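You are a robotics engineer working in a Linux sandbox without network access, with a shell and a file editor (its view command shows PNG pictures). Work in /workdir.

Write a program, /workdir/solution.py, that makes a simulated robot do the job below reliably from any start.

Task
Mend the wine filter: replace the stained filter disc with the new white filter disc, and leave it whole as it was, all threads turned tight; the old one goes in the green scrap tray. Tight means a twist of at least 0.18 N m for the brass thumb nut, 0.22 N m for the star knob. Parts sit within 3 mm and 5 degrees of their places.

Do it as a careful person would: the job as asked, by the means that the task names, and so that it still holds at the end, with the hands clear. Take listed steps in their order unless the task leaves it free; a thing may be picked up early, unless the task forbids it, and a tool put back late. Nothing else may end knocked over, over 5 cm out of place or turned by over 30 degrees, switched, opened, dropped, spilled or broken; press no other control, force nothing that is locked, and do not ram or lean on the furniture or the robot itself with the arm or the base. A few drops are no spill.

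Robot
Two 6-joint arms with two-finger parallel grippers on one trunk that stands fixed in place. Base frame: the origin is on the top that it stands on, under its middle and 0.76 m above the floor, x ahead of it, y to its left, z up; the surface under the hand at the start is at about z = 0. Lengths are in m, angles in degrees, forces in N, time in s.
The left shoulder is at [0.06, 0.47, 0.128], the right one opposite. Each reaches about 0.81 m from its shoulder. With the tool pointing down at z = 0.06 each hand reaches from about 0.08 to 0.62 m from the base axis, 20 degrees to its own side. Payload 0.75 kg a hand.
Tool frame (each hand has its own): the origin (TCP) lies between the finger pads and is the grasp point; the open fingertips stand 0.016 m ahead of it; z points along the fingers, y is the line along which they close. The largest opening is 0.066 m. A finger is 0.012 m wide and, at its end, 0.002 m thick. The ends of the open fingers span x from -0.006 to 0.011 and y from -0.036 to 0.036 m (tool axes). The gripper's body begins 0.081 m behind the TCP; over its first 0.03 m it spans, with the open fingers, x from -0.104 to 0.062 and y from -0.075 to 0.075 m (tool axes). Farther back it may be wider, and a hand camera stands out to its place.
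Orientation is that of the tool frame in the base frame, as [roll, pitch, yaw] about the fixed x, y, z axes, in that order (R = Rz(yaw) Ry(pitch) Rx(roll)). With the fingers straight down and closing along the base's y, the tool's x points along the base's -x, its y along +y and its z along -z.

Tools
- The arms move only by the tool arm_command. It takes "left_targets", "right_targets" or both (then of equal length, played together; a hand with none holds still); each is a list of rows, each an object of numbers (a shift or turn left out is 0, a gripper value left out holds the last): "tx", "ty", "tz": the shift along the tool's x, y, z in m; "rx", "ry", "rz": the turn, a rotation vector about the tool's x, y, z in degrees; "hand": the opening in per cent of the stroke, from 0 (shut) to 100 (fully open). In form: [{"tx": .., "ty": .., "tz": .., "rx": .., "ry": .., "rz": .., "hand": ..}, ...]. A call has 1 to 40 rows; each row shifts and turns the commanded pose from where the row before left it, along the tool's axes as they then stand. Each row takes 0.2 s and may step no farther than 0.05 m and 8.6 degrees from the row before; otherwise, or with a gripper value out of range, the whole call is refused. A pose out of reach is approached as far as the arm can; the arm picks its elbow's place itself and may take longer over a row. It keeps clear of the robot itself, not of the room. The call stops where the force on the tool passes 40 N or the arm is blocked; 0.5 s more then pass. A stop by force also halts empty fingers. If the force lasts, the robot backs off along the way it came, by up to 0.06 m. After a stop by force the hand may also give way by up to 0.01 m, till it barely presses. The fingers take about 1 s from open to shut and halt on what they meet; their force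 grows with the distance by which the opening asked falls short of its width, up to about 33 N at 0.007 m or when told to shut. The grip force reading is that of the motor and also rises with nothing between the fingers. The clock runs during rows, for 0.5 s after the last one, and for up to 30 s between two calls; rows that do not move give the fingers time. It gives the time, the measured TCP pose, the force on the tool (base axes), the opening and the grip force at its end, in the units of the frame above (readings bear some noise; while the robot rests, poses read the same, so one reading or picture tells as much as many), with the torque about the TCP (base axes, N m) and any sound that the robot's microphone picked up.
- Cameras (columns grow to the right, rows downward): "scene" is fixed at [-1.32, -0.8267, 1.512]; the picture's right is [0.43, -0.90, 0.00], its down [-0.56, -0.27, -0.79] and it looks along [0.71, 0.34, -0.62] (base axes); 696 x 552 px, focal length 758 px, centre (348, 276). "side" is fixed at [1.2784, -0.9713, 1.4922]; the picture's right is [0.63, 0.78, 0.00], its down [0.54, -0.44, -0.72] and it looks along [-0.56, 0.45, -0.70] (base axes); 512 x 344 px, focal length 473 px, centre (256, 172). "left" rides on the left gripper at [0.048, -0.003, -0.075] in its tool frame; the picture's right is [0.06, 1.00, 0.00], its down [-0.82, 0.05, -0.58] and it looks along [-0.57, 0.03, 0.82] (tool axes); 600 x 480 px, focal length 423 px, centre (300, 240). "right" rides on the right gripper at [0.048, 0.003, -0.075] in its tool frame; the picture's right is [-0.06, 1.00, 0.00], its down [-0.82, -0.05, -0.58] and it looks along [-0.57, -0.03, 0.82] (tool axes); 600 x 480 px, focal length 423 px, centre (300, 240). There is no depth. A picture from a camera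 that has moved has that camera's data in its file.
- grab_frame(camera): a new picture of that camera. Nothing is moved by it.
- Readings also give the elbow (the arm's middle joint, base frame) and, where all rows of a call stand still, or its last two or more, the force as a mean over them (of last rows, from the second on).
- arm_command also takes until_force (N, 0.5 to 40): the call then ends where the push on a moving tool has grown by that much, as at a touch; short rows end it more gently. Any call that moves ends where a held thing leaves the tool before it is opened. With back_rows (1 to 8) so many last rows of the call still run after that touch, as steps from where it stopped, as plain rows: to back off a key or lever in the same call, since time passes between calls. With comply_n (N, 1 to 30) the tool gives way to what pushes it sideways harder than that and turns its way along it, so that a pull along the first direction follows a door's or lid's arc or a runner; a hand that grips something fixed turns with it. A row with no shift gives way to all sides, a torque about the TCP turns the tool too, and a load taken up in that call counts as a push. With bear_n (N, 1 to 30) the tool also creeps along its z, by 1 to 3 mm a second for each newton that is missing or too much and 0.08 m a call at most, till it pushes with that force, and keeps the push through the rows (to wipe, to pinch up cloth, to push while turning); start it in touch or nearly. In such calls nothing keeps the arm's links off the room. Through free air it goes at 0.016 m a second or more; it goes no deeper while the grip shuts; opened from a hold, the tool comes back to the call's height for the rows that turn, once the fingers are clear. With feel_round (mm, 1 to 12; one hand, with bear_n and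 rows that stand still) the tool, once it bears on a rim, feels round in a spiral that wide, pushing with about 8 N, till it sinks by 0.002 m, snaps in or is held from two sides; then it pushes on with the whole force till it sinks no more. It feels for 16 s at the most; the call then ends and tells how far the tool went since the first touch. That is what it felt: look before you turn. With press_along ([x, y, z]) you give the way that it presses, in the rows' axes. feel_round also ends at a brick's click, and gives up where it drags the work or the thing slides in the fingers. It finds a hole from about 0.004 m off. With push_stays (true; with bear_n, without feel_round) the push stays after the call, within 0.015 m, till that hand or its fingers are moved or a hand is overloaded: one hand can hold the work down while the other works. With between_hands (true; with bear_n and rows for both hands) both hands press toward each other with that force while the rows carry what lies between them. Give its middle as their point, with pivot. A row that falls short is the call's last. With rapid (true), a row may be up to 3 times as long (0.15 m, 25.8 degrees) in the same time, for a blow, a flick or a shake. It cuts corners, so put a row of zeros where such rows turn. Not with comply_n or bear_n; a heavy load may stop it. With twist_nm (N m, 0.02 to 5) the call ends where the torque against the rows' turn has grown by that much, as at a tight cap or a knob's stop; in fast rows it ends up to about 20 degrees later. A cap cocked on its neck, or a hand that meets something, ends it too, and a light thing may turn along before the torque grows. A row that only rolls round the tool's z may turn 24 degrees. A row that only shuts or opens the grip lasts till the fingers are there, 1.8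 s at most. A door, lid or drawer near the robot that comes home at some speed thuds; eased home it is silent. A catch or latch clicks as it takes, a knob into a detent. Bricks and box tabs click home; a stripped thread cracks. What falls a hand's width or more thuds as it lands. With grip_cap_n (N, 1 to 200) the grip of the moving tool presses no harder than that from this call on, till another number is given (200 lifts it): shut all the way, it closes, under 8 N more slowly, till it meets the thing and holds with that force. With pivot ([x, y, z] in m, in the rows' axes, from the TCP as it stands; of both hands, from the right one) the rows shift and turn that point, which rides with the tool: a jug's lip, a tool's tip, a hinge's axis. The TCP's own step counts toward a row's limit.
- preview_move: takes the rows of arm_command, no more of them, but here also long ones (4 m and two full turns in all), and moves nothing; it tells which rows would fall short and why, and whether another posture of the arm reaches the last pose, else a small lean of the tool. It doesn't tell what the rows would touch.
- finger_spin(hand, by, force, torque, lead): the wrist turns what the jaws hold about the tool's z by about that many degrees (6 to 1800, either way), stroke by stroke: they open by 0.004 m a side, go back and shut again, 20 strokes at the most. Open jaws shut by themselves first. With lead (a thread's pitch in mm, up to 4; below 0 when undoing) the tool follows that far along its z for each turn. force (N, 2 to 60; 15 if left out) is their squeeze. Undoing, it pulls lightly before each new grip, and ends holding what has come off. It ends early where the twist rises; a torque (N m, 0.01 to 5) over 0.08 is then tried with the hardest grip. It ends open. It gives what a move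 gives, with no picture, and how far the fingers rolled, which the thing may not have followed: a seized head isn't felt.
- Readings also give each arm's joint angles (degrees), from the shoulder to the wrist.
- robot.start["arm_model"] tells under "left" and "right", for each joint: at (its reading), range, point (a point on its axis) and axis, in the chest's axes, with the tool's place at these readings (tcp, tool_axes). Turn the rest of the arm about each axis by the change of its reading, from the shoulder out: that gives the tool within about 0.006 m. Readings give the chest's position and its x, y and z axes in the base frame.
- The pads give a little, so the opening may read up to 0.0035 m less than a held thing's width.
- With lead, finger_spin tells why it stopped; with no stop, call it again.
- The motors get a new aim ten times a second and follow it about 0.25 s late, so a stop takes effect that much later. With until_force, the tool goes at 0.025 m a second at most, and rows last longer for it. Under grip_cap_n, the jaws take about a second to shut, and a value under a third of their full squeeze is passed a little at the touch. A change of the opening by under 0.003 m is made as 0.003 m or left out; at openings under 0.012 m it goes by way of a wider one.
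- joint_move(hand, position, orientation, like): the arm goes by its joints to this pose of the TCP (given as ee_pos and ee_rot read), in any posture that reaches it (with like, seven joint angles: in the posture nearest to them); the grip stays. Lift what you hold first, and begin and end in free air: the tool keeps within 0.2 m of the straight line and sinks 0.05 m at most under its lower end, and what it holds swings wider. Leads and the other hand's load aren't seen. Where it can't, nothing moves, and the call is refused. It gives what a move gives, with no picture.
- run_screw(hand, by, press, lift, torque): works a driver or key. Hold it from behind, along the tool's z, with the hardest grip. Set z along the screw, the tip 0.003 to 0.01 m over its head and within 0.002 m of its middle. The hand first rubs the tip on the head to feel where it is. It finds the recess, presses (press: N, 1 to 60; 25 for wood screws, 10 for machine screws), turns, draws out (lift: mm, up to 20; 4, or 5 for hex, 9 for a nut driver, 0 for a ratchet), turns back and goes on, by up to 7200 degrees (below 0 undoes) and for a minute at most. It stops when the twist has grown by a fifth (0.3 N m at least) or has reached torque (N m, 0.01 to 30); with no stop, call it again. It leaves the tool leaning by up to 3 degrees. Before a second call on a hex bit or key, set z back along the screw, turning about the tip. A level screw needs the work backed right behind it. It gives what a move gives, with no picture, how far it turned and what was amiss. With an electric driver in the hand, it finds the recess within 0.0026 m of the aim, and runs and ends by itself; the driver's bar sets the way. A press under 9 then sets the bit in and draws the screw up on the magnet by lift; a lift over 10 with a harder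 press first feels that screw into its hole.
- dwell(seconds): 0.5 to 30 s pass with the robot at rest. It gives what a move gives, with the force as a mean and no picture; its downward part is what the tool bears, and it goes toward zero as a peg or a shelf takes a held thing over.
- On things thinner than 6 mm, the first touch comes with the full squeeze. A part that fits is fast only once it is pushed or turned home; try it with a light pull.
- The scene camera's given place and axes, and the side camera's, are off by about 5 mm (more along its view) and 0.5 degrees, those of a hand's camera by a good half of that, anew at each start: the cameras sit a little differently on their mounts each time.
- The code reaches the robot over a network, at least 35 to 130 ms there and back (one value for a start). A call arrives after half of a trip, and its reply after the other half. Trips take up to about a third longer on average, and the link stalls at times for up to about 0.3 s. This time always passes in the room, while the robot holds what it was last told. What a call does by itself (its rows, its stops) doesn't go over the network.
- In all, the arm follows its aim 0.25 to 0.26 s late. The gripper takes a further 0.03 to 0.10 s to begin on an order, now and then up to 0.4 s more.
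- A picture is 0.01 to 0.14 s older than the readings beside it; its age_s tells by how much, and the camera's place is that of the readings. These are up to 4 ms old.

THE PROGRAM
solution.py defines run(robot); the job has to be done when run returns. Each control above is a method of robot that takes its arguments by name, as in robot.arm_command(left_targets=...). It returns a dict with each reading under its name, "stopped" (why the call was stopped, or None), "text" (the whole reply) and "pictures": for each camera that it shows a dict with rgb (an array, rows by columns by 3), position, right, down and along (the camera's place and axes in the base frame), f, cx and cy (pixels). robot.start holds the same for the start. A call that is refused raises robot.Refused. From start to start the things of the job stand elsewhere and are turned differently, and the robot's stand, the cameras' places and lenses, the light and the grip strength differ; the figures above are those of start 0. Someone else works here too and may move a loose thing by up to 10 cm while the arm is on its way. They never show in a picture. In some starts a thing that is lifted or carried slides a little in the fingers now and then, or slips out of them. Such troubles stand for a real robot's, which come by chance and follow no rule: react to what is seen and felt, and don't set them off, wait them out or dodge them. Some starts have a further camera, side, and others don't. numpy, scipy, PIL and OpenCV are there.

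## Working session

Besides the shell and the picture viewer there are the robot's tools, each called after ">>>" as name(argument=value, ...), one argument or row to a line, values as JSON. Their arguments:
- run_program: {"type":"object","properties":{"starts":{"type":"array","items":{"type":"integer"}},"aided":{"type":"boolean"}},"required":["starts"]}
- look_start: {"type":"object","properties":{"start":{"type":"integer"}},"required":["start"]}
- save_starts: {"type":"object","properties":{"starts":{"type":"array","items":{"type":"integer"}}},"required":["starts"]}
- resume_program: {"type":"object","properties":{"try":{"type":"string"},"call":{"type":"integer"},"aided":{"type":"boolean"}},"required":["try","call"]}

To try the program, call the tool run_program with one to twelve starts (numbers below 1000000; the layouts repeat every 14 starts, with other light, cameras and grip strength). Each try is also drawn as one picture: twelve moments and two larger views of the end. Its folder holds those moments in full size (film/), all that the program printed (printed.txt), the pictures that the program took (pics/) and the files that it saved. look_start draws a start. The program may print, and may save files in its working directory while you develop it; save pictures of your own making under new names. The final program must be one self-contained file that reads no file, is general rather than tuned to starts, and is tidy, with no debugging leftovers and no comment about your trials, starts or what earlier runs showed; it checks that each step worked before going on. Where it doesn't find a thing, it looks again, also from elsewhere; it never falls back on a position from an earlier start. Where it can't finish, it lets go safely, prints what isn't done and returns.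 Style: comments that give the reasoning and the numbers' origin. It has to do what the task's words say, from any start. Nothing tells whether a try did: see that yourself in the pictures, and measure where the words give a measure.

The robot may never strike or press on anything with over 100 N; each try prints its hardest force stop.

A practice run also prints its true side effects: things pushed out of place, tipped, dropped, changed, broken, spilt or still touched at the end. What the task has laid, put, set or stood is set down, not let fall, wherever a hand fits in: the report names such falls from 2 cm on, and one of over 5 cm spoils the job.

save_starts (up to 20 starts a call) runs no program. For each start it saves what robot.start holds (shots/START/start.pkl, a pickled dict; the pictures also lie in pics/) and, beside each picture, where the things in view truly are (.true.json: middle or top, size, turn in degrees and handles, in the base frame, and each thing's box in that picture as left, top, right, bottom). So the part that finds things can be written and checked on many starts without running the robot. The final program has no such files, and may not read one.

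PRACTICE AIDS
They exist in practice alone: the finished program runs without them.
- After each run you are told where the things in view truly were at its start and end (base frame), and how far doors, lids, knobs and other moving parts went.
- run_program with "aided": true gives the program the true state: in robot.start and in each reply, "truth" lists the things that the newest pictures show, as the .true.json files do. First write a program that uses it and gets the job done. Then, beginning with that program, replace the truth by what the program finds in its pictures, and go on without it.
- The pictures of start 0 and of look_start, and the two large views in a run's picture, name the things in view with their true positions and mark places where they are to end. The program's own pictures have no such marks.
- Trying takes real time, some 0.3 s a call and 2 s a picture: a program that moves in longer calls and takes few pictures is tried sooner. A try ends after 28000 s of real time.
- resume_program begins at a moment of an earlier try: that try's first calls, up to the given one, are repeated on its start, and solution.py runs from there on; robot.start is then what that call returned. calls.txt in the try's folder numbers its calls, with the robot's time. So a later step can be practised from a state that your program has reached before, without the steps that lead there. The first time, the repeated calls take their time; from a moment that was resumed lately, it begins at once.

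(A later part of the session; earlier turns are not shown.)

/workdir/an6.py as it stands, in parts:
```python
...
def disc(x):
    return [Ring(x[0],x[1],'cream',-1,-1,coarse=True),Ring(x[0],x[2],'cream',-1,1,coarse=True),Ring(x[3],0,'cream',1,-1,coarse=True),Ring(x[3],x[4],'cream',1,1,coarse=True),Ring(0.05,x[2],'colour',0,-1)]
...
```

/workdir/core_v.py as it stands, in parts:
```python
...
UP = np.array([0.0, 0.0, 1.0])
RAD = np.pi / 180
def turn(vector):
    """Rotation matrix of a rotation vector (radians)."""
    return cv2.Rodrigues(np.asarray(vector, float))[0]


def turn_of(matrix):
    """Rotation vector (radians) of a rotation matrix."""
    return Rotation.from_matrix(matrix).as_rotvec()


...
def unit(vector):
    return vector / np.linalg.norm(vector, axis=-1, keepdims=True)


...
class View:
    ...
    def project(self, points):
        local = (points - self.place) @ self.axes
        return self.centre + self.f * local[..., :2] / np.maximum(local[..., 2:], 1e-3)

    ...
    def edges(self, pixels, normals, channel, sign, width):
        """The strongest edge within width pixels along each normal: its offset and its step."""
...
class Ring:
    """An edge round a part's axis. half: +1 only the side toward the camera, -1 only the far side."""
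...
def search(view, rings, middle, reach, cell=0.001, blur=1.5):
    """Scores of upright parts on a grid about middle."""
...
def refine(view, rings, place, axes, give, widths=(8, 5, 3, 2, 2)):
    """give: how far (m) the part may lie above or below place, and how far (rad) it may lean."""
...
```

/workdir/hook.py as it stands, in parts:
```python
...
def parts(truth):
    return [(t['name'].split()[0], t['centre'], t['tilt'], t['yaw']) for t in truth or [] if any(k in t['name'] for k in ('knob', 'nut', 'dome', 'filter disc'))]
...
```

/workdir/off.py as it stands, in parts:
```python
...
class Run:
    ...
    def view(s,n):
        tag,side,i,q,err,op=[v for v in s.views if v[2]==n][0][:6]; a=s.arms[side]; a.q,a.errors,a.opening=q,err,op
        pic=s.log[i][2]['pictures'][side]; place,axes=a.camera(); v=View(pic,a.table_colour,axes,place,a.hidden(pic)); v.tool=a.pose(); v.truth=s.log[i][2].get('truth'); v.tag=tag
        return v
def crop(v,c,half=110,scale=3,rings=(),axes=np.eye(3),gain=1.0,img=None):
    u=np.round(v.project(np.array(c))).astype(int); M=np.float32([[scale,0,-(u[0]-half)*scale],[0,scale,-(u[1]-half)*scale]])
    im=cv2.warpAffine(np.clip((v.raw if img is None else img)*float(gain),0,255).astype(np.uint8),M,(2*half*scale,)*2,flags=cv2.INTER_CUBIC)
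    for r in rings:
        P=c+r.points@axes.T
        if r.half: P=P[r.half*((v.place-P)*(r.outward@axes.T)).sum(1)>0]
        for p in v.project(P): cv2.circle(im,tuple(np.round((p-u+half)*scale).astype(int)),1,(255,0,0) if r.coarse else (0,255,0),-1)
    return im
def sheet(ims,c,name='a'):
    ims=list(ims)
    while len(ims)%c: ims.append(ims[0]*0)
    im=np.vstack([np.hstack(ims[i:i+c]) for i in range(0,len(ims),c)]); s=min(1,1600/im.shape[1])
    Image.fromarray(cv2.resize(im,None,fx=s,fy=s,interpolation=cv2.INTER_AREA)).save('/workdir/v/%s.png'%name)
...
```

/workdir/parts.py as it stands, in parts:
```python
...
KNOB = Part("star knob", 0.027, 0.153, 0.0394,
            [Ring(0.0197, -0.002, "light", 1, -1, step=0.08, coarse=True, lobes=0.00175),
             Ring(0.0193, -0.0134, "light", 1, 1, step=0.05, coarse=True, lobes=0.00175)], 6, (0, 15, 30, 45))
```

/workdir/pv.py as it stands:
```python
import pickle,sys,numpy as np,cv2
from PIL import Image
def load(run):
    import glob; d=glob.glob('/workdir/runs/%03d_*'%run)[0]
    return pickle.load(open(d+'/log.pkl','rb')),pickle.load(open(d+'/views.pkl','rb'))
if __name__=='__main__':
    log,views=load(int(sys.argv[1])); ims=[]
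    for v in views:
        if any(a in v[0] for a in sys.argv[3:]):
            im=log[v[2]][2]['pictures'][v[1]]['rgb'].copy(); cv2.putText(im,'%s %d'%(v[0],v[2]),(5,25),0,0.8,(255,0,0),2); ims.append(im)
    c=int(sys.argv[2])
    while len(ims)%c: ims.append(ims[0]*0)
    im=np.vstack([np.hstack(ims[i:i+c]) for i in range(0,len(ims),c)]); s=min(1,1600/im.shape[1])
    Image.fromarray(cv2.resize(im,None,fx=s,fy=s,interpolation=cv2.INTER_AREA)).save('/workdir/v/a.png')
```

```bash
cd /workdir
cat > off2.py <<'E'
from off import *
def fit_shared(groups,specs,rounds=5,show=True,gain=1.0,half=130,name='a',cols=4):
    """groups: list of (views, place, phase_deg). xyz shared in a group (+ small per-view slack)"""
    P=[np.array(g[1],float) for g in groups]; ph=[g[2]*RAD for g in groups]
    items=[(gi,v) for gi,g in enumerate(groups) for v in g[0]]; D=np.zeros((len(items),3))
    mk=lambda sp:[Ring(**{k:v for k,v in s.items() if k!='fix'}) for s in sp]
    for it in range(rounds):
        rings=mk(specs); obs=[]
        for k,(gi,v) in enumerate(items):
            p=P[gi]+D[k]; A=turn(UP*ph[gi])
            for j,r in enumerate(rings):
                pts=p+r.points@A.T; out=r.outward@A.T; px=v.project(pts); t=v.project(pts+1e-4*np.cross(A[:,2],out))-px
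                nm=unit(np.c_[t[:,1],-t[:,0]]); nm*=np.sign(((v.project(pts+1e-4*out)-px)*nm).sum(1))[:,None]
                off,st,fr=v.edges(px,nm,r.channel,r.sign,[8,6,4,3,2,2,2][it])
                if r.half: fr&=r.half*(unit((v.place-pts)*[1,1,0])*out).sum(1)>0.15
                use=fr&(st>r.step); obs.append((k,j,np.arange(len(px))[use]/len(px)*2*np.pi,(px+off[:,None]*nm)[use],nm[use],np.median(st[fr]) if fr.any() else 0,fr.sum()))
        keys=[(j,n) for j,s in enumerate(specs) for n in ('radius','height','lobes') if n in s and n not in s.get('fix','')]
        nk=len(keys); ng=len(groups)
        def res(x,split=False):
            sp=[dict(s) for s in specs]
            for (j,n),d in zip(keys,x): sp[j][n]+=d
            o=[]; G=x[nk:nk+4*ng].reshape(-1,4); DD=D+x[nk+4*ng:].reshape(-1,3)
            for k,j,a,px,nm,_,_ in obs:
                gi,v=items[k]; s=sp[j]; r=s['radius']+s.get('lobes',0)*np.cos(6*a)
                Q=P[gi]+G[gi,:3]+DD[k]+np.c_[r*np.cos(a),r*np.sin(a),a*0+s['height']]@turn(UP*(ph[gi]+G[gi,3]*30)).T
                o.append(((v.project(Q)-px)*nm).sum(1))
            return (o,sp,G,DD) if split else np.concatenate(o+[x[:nk]/0.003,G[:,3]/0.01,DD.ravel()/0.0003])
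        x=least_squares(res,np.zeros(nk+4*ng+3*len(items)),loss='cauchy',f_scale=1,x_scale=1e-3,max_nfev=25).x
        o,specs,G,D=res(x,True)
        for gi in range(ng): P[gi]=P[gi]+G[gi,:3]; ph[gi]+=G[gi,3]*30
    for j,s in enumerate(specs):
        print({k:(round(float(v),5) if isinstance(v,float) else v) for k,v in s.items() if k in('radius','height','lobes','channel','half')},' '.join('%d/%d(%.2f)'%((np.abs(r)<1).sum(),ob[6],ob[5]) for r,ob in zip(o,obs) if ob[1]==j))
    print('P',[(p*1000).round(1).tolist() for p in P],'ph',np.round(np.array(ph)/RAD)); print('D',(D*1000).round(1).tolist())
    if show: sheet([crop(v,P[gi]+D[k],half,2,mk(specs),turn(UP*ph[gi]),gain) for k,(gi,v) in enumerate(items)],cols,name)
    return specs
E
python3 - <<'E'
from off2 import *
R=Run(19); V=lambda *n:[R.view(i) for i in n]
print('nut')
fit_shared([(V(195,198,201,204,207,211),[.2518,-.0126,.104],0),(V(473,476,479,482,485,490),[.4101,.2973,.014],0)],
 [dict(radius=.0153,height=0.,channel='yellow',sign=-1,step=.1,half=-1,fix='height'),
  dict(radius=.0153,height=0.,channel='colour',sign=0,step=.03,half=1,fix='height'),
  dict(radius=.0153,height=-.015,channel='yellow',sign=-1,step=.1,half=1),
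  dict(radius=.0065,height=0.,channel='light',sign=1,step=.05,half=1,fix='height'),
  ],half=100)
E
```

```text
nut
{'radius': 0.01541, 'height': 0.0, 'channel': 'yellow', 'half': -1} 22/25(0.50) 20/25(0.51) 21/26(0.48) 20/25(0.50) 20/25(0.51) 20/25(0.49) 25/25(0.44) 24/25(0.48) 24/25(0.43) 25/25(0.44) 24/25(0.44) 24/25(0.45)
{'radius': 0.01529, 'height': 0.0, 'channel': 'colour', 'half': 1} 16/16(0.15) 16/16(0.21) 15/15(0.19) 16/16(0.28) 16/16(0.23) 16/16(0.10) 16/16(0.13) 9/16(0.11) 17/17(0.28) 17/17(0.15) 10/16(0.08) 16/16(0.10)
{'radius': 0.01539, 'height': -0.01481, 'channel': 'yellow', 'half': 1} 3/16(0.09) 10/16(0.15) 3/15(0.09) 10/16(0.15) 10/16(0.12) 12/16(0.16) 12/16(0.11) 14/17(0.15) 14/17(0.14) 9/17(0.13) 13/16(0.13) 12/16(0.15)
{'radius': 0.00716, 'height': 0.0, 'channel': 'light', 'half': 1} 7/15(0.14) 6/15(0.17) 9/15(0.17) 11/15(0.21) 5/15(0.18) 5/14(0.16) 15/15(0.24) 15/15(0.15) 15/15(0.42) 10/15(0.24) 14/15(0.17) 14/15(0.20)
P [[251.6, -12.2, 104.0], [409.8, 297.4, 14.7]] ph [ -0. -12.]
D [[-0.1, 0.0, -0.2], [-0.1, 0.1, 0.2], [0.1, 0.0, 0.0], [0.1, 0.1, 0.1], [-0.0, -0.5, 0.0], [0.0, -0.1, -0.9], [-0.1, -0.1, -0.2], [0.0, -0.1, -0.1], [-0.2, 0.3, 0.3], [-0.1, -0.1, 0.1], [0.2, -0.1, 0.0], [0.2, 0.2, -0.0]]
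```

View /workdir/v/a.png

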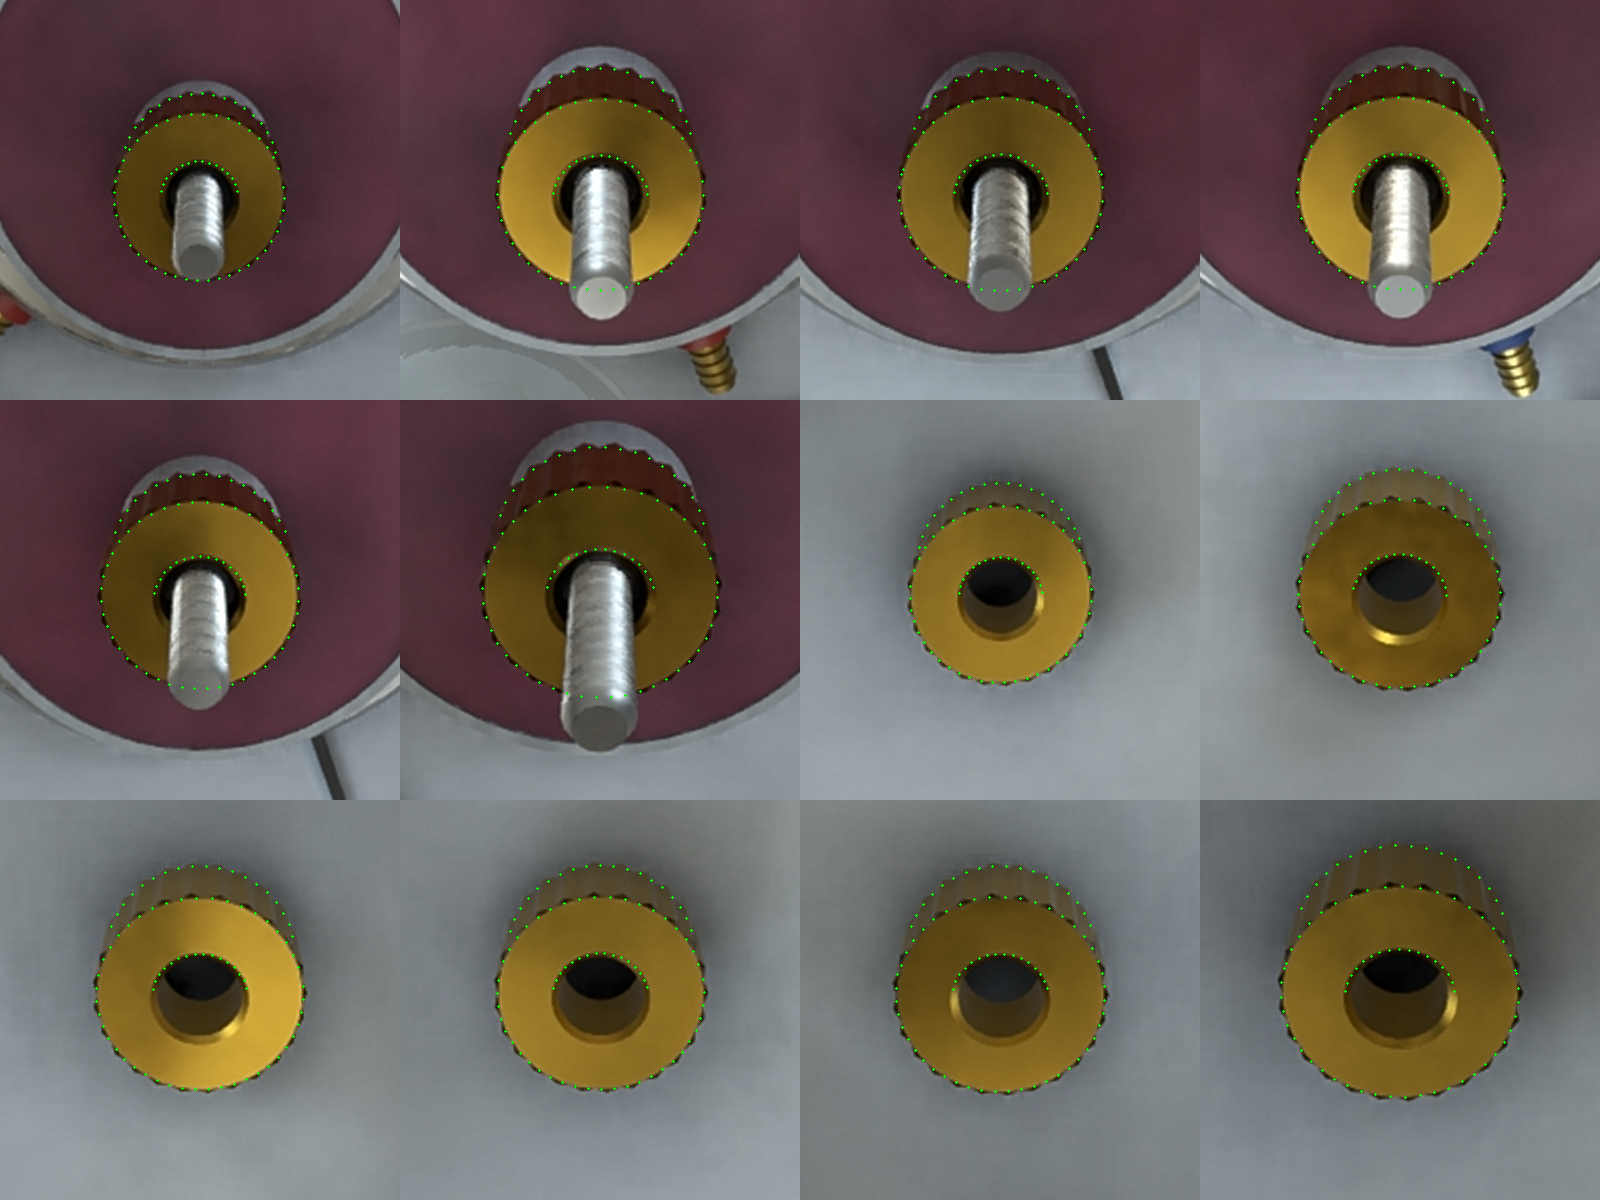

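```bash
cd /workdir && python3 - <<'E'
from off2 import *
from parts import *
R=Run(19); V=lambda *n:[R.view(i) for i in n]
v=R.view(38); p=np.array([.252,-.0131,.1523])
pl,ax,sh,h=max((refine(v,KNOB.rings,p,turn(UP*a*RAD),(0.001,0.002)) for a in KNOB.phases),key=lambda r:r[3]); ph=turn_of(ax)[2]/RAD; print(ph)
print('knob')
fit_shared([(V(20,23,26,29,32,38),p,ph)],
 [dict(radius=.0197,height=-.002,channel='light',sign=1,step=.05,half=-1,lobes=.00175,fix='height'),
  dict(radius=.0193,height=-.0134,channel='light',sign=1,step=.04,half=1,lobes=.00175),
  ],half=130,gain=1.8,cols=3)
E
```

```text
30.392546762111614
knob
{'radius': 0.0202, 'height': -0.002, 'channel': 'light', 'half': -1, 'lobes': 0.00178} 33/35(0.31) 35/35(0.40) 31/35(0.32) 33/33(0.38) 35/35(0.37) 35/35(0.36)
{'radius': 0.01988, 'height': -0.01168, 'channel': 'light', 'half': 1, 'lobes': 0.00199} 14/20(0.18) 12/21(0.06) 13/19(0.08) 9/18(0.20) 15/20(0.12) 15/22(0.09)
P [[251.5, -12.4, 150.1]] ph [30.]
D [[0.2, -0.1, -0.0], [-0.3, 0.5, 0.1], [0.1, -0.1, -0.1], [0.1, 0.1, -0.0], [-0.0, -0.0, -0.0], [-0.2, -0.1, 0.0]]
```

View /workdir/v/a.png

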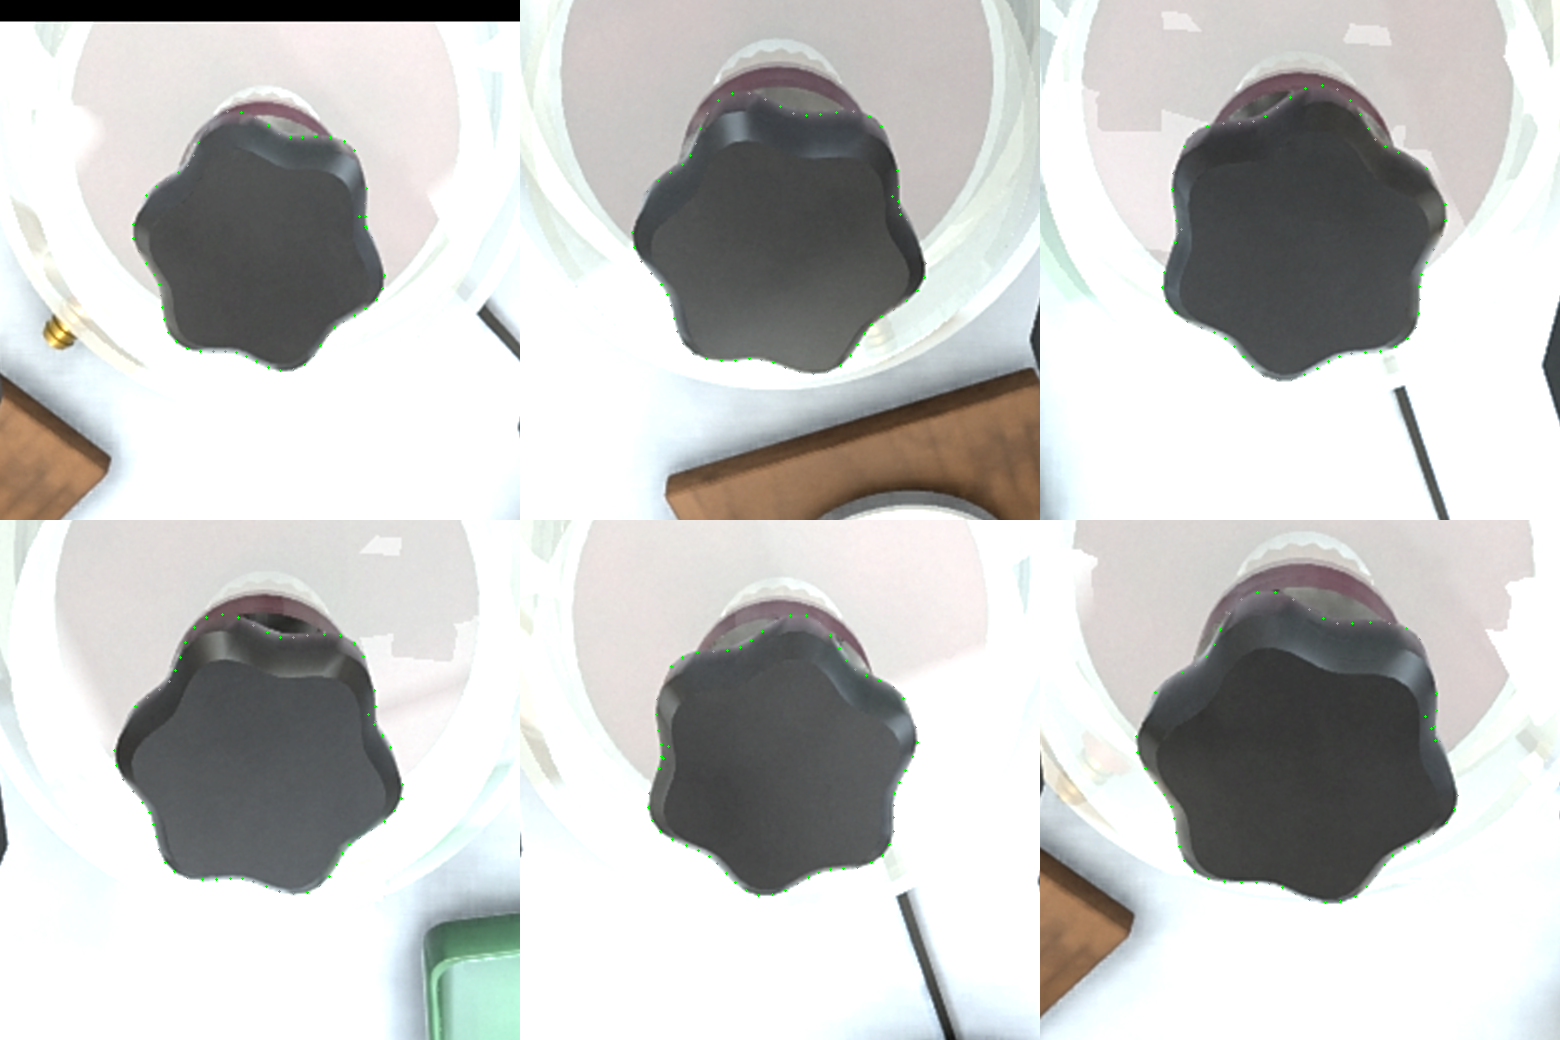

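```bash
cd /workdir && python3 - <<'E'
from off2 import *
from parts import *
R=Run(19); V=lambda *n:[R.view(i) for i in n]
print('dome')
fit_shared([(V(146,149,152,155,158,165),[.2516,-.0123,.1245],0)],
 [dict(radius=.0181,height=0.,channel='colour',sign=0,step=.02,fix='height'),
  dict(radius=.0068,height=0.,channel='colour',sign=0,step=.02,half=1,fix='height'),
  dict(radius=.0181,height=-.0134,channel='colour',sign=0,step=.02,half=1),
  dict(radius=.0033,height=0.008,channel='colour',sign=0,step=.02,half=-1),
  ],half=130,gain=1.2,cols=3)
print('disc')
for ch,g in (('red',[(V(343,346,349,352,355,360),[.2516,-.0123,.089],0)]),('cream',[(V(418,421,424,427,430,436),[.275,.204,.041],0),(V(401,404,407,410,413),[.252,-.012,.061],0)])):
  fit_shared(g,
 [dict(radius=.0475,height=-.0166,channel=ch,sign=-1,step=.04,half=-1),
  dict(radius=.0475,height=-.0157,channel=ch,sign=-1,step=.04,half=1,fix='radius'),
  dict(radius=.015,height=0.,channel=ch,sign=1,step=.04,half=-1,fix='height'),
  dict(radius=.015,height=0.,channel='colour',sign=0,step=.02,half=1,fix='height'),
  dict(radius=.015,height=-.0166,channel=ch,sign=1,step=.04,half=1,fix='radius'),
  dict(radius=.05,height=-.0157,channel='colour',sign=0,step=.04,half=-1),
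  dict(radius=.008,height=0.,channel='light',sign=1,step=.04,fix='height'),
  ],half=200,gain=1.2,cols=4,name='b')
E
```

```text
dome
{'radius': 0.01798, 'height': 0.0, 'channel': 'colour'} 48/53(0.10) 51/53(0.19) 44/53(0.07) 53/53(0.15) 43/53(0.13) 40/53(0.06)
{'radius': 0.0067, 'height': 0.0, 'channel': 'colour', 'half': 1} 14/14(0.27) 15/15(0.20) 15/15(0.21) 14/14(0.30) 15/15(0.21) 15/15(0.24)
{'radius': 0.01801, 'height': -0.01247, 'channel': 'colour', 'half': 1} 18/18(0.25) 19/19(0.19) 18/18(0.21) 18/18(0.22) 18/18(0.18) 18/18(0.23)
{'radius': 0.00651, 'height': 0.00079, 'channel': 'colour', 'half': -1} 18/18(0.40) 18/18(0.34) 18/18(0.16) 17/18(0.39) 15/18(0.15) 12/17(0.26)
P [[251.6, -12.2, 124.7]] ph [3.]
D [[0.1, -0.1, 0.1], [-0.3, -0.0, 0.0], [-0.0, 0.1, -0.0], [0.1, -0.0, -0.1], [-0.1, 0.0, 0.1], [0.1, 0.0, -0.0]]
disc
{'radius': 0.04699, 'height': -0.01648, 'channel': 'red', 'half': -1} 73/73(0.25) 69/72(0.24) 74/74(0.25) 68/71(0.24) 64/68(0.25) 57/62(0.24)
{'radius': 0.0475, 'height': -0.0157, 'channel': 'red', 'half': 1} 0/0(0.00) 0/0(0.00) 0/0(0.00) 0/0(0.00) 0/0(0.00) 0/0(0.00)
{'radius': 0.01528, 'height': 0.0, 'channel': 'red', 'half': -1} 20/25(0.22) 20/24(0.23) 19/24(0.24) 20/25(0.24) 20/24(0.23) 20/24(0.21)
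{'radius': 0.01505, 'height': 0.0, 'channel': 'colour', 'half': 1} 15/16(0.26) 16/16(0.10) 15/16(0.22) 16/16(0.18) 16/17(0.17) 16/16(0.21)
{'radius': 0.015, 'height': -0.01368, 'channel': 'red', 'half': 1} 16/16(0.18) 16/16(0.20) 16/16(0.17) 16/16(0.21) 17/17(0.19) 16/16(0.19)
{'radius': 0.05113, 'height': -0.02159, 'channel': 'colour', 'half': -1} 28/70(0.33) 30/67(0.33) 32/69(0.35) 31/66(0.37) 32/63(0.32) 25/60(0.34)
{'radius': 0.00872, 'height': 0.0, 'channel': 'light'} 31/36(0.24) 30/36(0.25) 30/36(0.23) 29/36(0.22) 28/36(0.22) 29/36(0.19)
P [[251.4, -11.3, 88.7]] ph [2.]
D [[0.0, 0.0, -0.2], [-0.3, -0.0, 0.0], [-0.3, -0.2, 0.3], [0.1, 0.1, -0.5], [0.0, -0.2, 0.0], [0.3, 0.2, 0.1]]
{'radius': 0.04726, 'height': -0.01677, 'channel': 'cream', 'half': -1} 72/72(0.10) 70/70(0.10) 70/70(0.10) 71/71(0.10) 72/72(0.11) 62/62(0.13) 67/67(0.11) 67/72(0.10) 70/70(0.10) 66/69(0.10) 66/71(0.11)
{'radius': 0.0475, 'height': -0.0157, 'channel': 'cream', 'half': 1} 0/0(0.00) 0/0(0.00) 0/0(0.00) 0/0(0.00) 0/0(0.00) 0/0(0.00) 0/0(0.00) 0/0(0.00) 0/0(0.00) 0/0(0.00) 0/0(0.00)
{'radius': 0.01495, 'height': 0.0, 'channel': 'cream', 'half': -1} 21/24(0.07) 24/24(0.05) 23/24(0.07) 24/24(0.08) 23/24(0.07) 24/24(0.10) 19/24(0.08) 17/24(0.06) 17/24(0.07) 17/24(0.07) 17/24(0.07)
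{'radius': 0.01503, 'height': 0.0, 'channel': 'colour', 'half': 1} 15/16(0.10) 7/16(0.02) 16/17(0.09) 15/16(0.11) 14/16(0.10) 13/16(0.09) 11/17(0.08) 16/16(0.07) 14/16(0.09) 12/16(0.07) 14/16(0.06)
{'radius': 0.015, 'height': -0.01296, 'channel': 'cream', 'half': 1} 9/16(0.05) 12/16(0.05) 10/17(0.05) 7/16(0.04) 10/16(0.05) 5/16(0.04) 10/17(0.04) 10/16(0.05) 9/16(0.04) 6/16(0.04) 10/16(0.05)
{'radius': 0.04989, 'height': -0.01569, 'channel': 'colour', 'half': -1} 70/70(0.31) 65/65(0.28) 64/64(0.31) 64/64(0.29) 65/65(0.31) 60/60(0.29) 29/67(0.04) 59/71(0.13) 52/69(0.06) 39/67(0.05) 58/69(0.17)
{'radius': 0.00873, 'height': 0.0, 'channel': 'light'} 25/36(0.12) 26/36(0.10) 23/36(0.11) 28/36(0.11) 26/36(0.09) 22/36(0.08) 27/36(0.23) 26/36(0.26) 27/36(0.25) 26/36(0.25) 25/36(0.27)
P [[275.0, 204.1, 41.2], [252.1, -11.3, 61.4]] ph [ 9. 31.]
D [[-0.2, -0.3, 0.1], [-0.5, -0.1, -0.1], [0.1, 0.0, 0.2], [0.1, 0.2, 0.1], [-0.1, 0.0, -0.4], [0.2, 0.1, -0.1], [0.0, -0.2, 0.5], [-0.1, -0.1, -0.0], [0.1, -0.0, 0.1], [0.2, 0.1, -0.2], [-0.6, 0.2, -0.1]]
```

View /workdir/v/a.png

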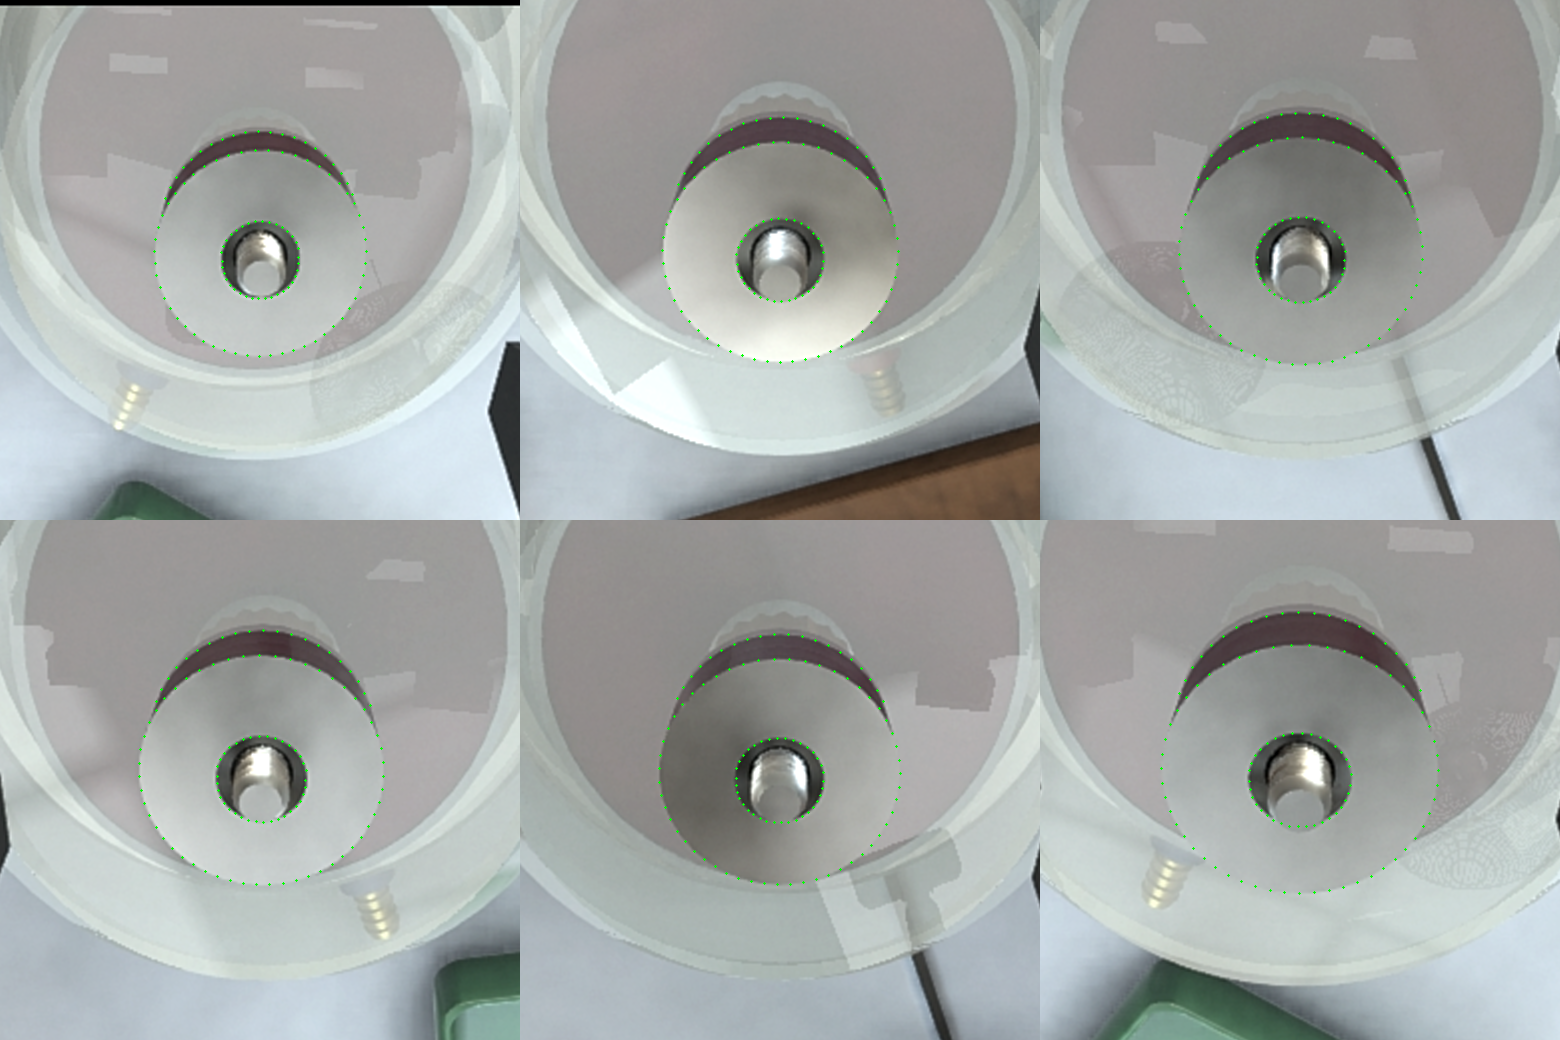

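View /workdir/v/b.png

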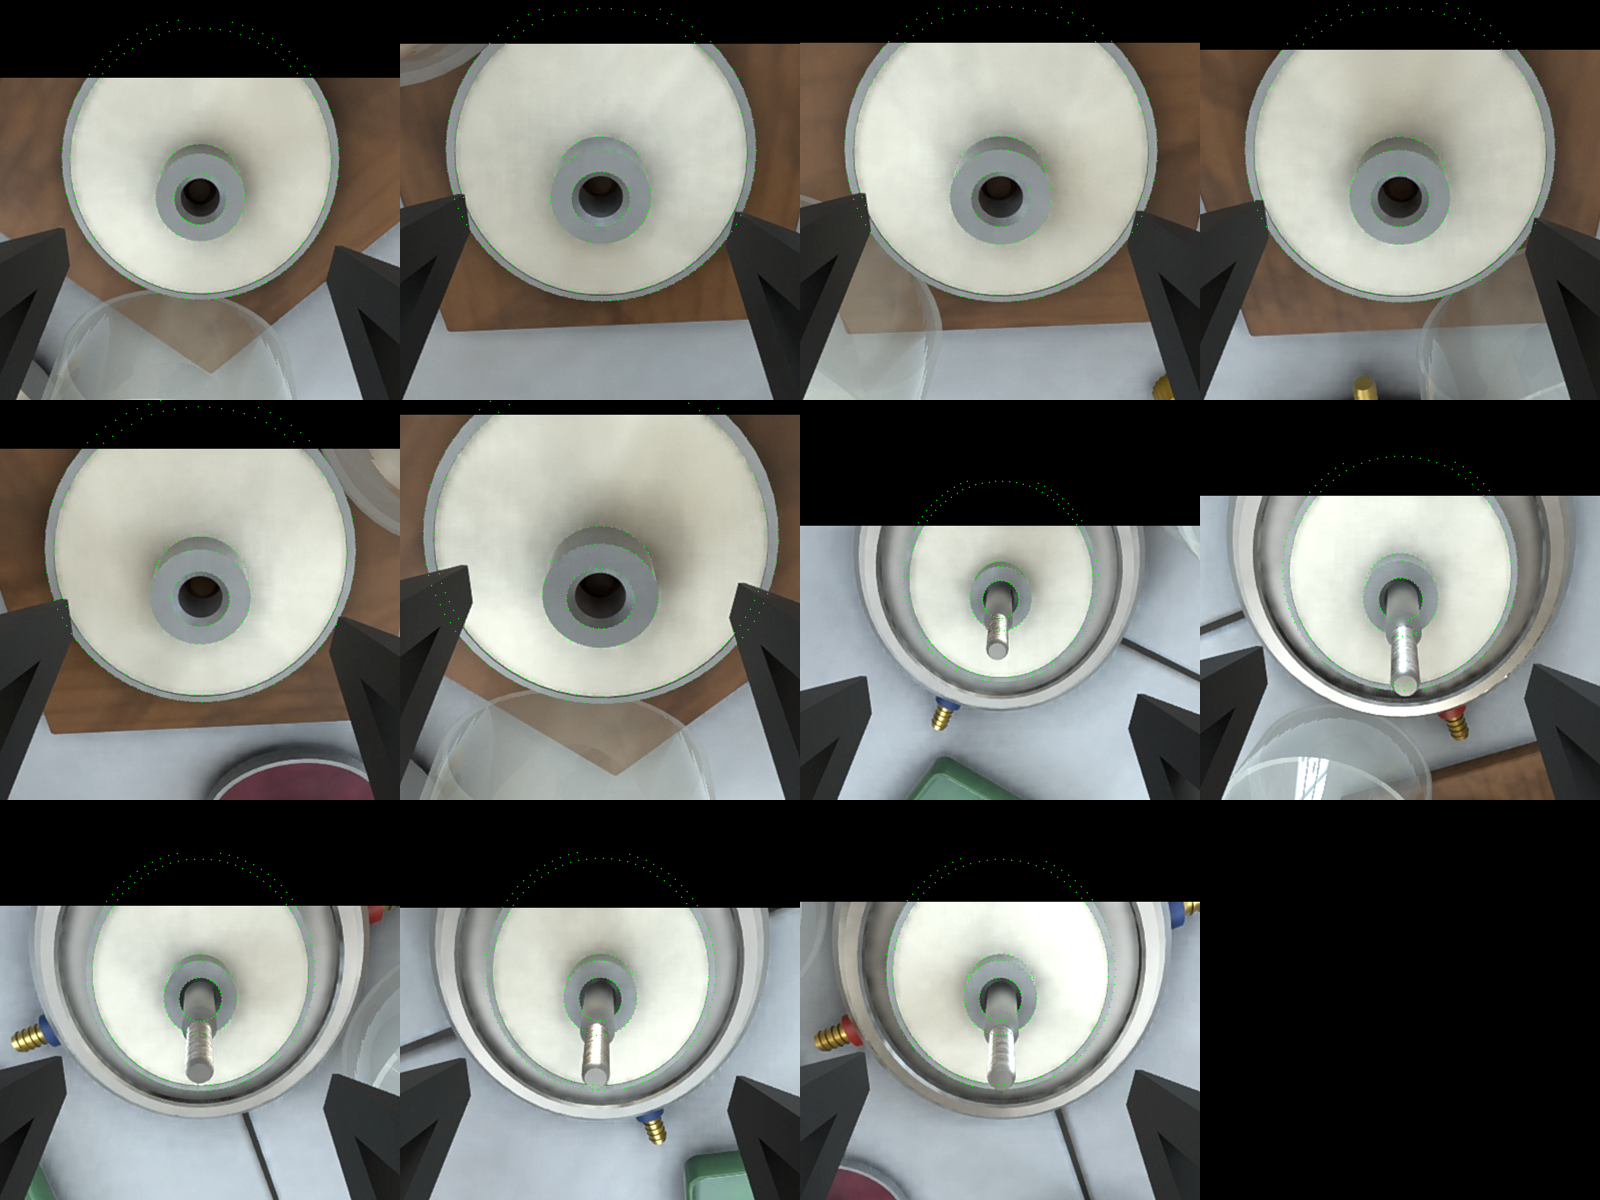

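```bash
cd /workdir && cat > parts.py <<'E'
from core_a import *


class Part:
    def __init__(self, name, height, seat, width, rings, pitch=0, phases=(0,)):
        self.name, self.height, self.seat, self.width = name, height, seat, width
        self.rings, self.pitch, self.phases = rings, pitch, phases


def disc_rings(channel):
    return [Ring(0.0472, -0.0166, channel, -1, -1, coarse=True), Ring(0.0475, -0.0157, channel, -1, 1, coarse=True),
            Ring(0.0151, 0, channel, 1, -1, coarse=True), Ring(0.015, -0.0133, channel, 1, 1, coarse=True),
            Ring(0.05, -0.0157, "colour", 0, -1), Ring(0.015, 0, "colour", 0, 1)]


NEW = Part("new disc", 0.028, 0.090, 0.0286, disc_rings("cream"))
OLD = Part("stained disc", 0.028, 0.090, 0.0286, disc_rings("red"))
NUT = Part("thumb nut", 0.015, 0.105, 0.0286,
           [Ring(0.0154, 0, "yellow", -1, -1, step=0.1, coarse=True), Ring(0.0153, 0, "colour", 0, 1, coarse=True),
            Ring(0.0154, -0.0148, "yellow", -1, 1, step=0.1)], 0.00175)
DOME = Part("dome", 0.096, 0.126, 0.0351,
            [Ring(0.018, 0, "colour", 0, step=0.02, coarse=True), Ring(0.0067, 0, "colour", 0, step=0.02, coarse=True),
             Ring(0.018, -0.0125, "colour", 0, 1, step=0.02)])
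KNOB = Part("star knob", 0.027, 0.153, 0.0394,
            [Ring(0.0202, -0.0038, "light", 1, -1, step=0.08, coarse=True, lobes=0.0018),
             Ring(0.0199, -0.0135, "light", 1, 1, step=0.05, coarse=True, lobes=0.0019)], 0.00125, (0, 15, 30, 45))
E
cat > t2.py <<'E'
from off2 import *
from parts import *
R=Run(19)
def tz(v,key):
    return [t['centre'] for t in v.truth if key in t['name']][0][2]
for part,key,h,ns in ((NUT,'nut',.0075,(211,225,239,254,269,286,307,529,542,554)),(KNOB,'knob',.0133,(38,49,61,72,86,101,116))):
  for n in ns:
    v=R.view(n); z=tz(v,key)+h-0.001; out=[]
    for dz in (-.005,0,.005):
      for give in (0.003,):
        g=np.array([.2516,-.0115,z+dz]); p,sc=search(v,part.rings,g,0.01)
        p,ax,sh,hits=max((refine(v,part.rings,p,turn(UP*a*RAD),(give,0.002)) for a in part.phases),key=lambda r:r[3])
        out.append('%s %.2f'%(((p-[.2516,-.0115,z])*1000).round(1),sh))
    print(n,round(z*1000,1),' | '.join(out))
E
python3 t2.py
```

```text
211 103.5 [-0.1 -0.8 -0.7] 0.83 | [ 0.  -0.8 -0.4] 0.81 | [ 0.1 -1.   0. ] 0.78
225 105.5 [-0.1 -0.8 -0.8] 0.80 | [ 0.  -0.9 -0.4] 0.80 | [ 0.1 -1.  -0.2] 0.82
239 107.5 [-0.3  0.1 -1.3] 0.83 | [-0.3  0.  -1. ] 0.83 | [ 2.1 -2.6  3.2] 0.17
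254 108.5 [-0.2 -0.  -0.7] 0.83 | [-0.2 -0.1 -0.6] 0.81 | [-0.  -0.2 -0.2] 0.75
269 110.5 [-0.5  0.2 -1.2] 0.82 | [-0.4  0.2 -0.9] 0.88 | [ 3.2 -3.5  5.2] 0.17
286 111.5 [-0.4 -0.  -0.6] 0.77 | [-0.2 -0.1 -0.2] 0.84 | [-0.2 -0.2  0.1] 0.84
307 113.5 [-0.4  0.  -0.8] 0.83 | [-0.3 -0.  -0.5] 0.77 | [-0.3 -0.1 -0.3] 0.77
529 112.5 [-0.1 -0.  -1. ] 0.67 | [ 0.  -0.3 -0.3] 0.64 | [-0.1 -0.3  0.1] 0.62
542 111.5 [ 0.1  0.1 -1.2] 0.55 | [ 0.1 -0.  -0.9] 0.64 | [ 0.2 -0.5 -0.1] 0.58
554 109.5 [-0.3  0.1 -0.4] 0.47 | [-0.8 -0.   0.2] 0.55 | [-1.1 -0.1  0.7] 0.53
38 152.3 [-0.4 -1.  -0.6] 0.80 | [-0.3 -1.1 -0.3] 0.80 | [ 1.7 -3.   3.1] 0.39
49 153.3 [-0.2 -1.  -0.2] 0.80 | [-0.1 -1.1  0. ] 0.82 | [ 0.  -1.2  0.3] 0.78
61 154.3 [-0.2 -0.9  0.1] 0.82 | [-0.1 -1.   0.3] 0.82 | [ 0.2 -1.3  0.8] 0.69
72 155.3 [-0.1 -0.9 -0.1] 0.80 | [-0.  -0.9  0.1] 0.82 | [ 2.6 -3.7  5.1] 0.38
86 156.3 [-0.2 -0.9 -0.2] 0.84 | [-0.  -1.1  0.2] 0.82 | [ 2.4 -3.4  4.2] 0.31
101 157.3 [-0.  -1.   0.3] 0.86 | [ 0.1 -1.2  0.6] 0.85 | [ 0.2 -1.3  0.8] 0.82
116 158.3 [-0.1 -1.   1. ] 0.80 | [ 0.1 -1.2  1.4] 0.88 | [ 0.2 -1.3  1.6] 0.83
```

```bash
cd /workdir
python3 - <<'E'
import pickle,json,glob,numpy as np
np.set_printoptions(suppress=True,precision=2,linewidth=200)
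for s in range(14):
    st=pickle.load(open(f'shots/{s}/start.pkl','rb')); T={}
    for f in glob.glob(f'shots/{s}/pics/*.true.json'):
        j=json.load(open(f)); j=j if isinstance(j,list) else j.get('things',j)
        for t in j: T[t['name']]=t
    if s==0: print(T['wine filter leaflet'],T['disc board'],T['wine filter base'],T['star knob'],sep='\n'); print(st['arm_model']['left']['range'])
    g=lambda n:[t for k,t in T.items() if n in k][0]
    f=np.array(g('star knob')['centre'])[:2]
    print(s,'L',np.array(st['left_ee_pos']),'R',np.array(st['right_ee_pos']),'F',f,'board y%d'%g('disc board')['yaw'],'tray',np.array(g('scrap tray')['centre'][:2])-f,'leaf',np.array(g('leaflet')['centre'][:2])-f,g('leaflet')['yaw'],'base y',g('filter base')['yaw'],'side' in st['pictures'],np.array(st['pictures']['scene']['position']))
E
```

```text
{'name': 'wine filter leaflet', 'centre': [0.45, -0.38, 0.133], 'size': [0.42, 0.193, 0.265], 'yaw': -88.0, 'tilt': 0, 'foot_top_z': [0.0, 0.265]}
{'name': 'disc board', 'centre': [0.17, 0.258, 0.015], 'size': [0.15, 0.15, 0.03], 'yaw': -90.0, 'tilt': 0, 'foot_top_z': [0.0, 0.03]}
{'name': 'wine filter base', 'centre': [0.145, 0.043, 0.067], 'size': [0.215, 0.16, 0.134], 'yaw': -90.0, 'tilt': 0, 'foot_top_z': [0.0, 0.134]}
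{'name': 'star knob', 'centre': [0.145, 0.043, 0.14], 'size': [0.041, 0.041, 0.027], 'yaw': -90.0, 'tilt': 0, 'foot_top_z': [0.126, 0.153]}
[[-175.0, 175.0], [-104.0, 70.0], [0.0, 0.0], [2.0, 178.0], [-175.0, 175.0], [-105.0, 126.0], [-175.0, 175.0]]Traceback (most recent call last):
  File "<stdin>", line 11, in <module>
KeyError: 'centre'
```

```bash
cd /workdir && python3 pv.py 19 4 'cal' 'side ' 'over ' 'held st'
```

```text
(no output)
```

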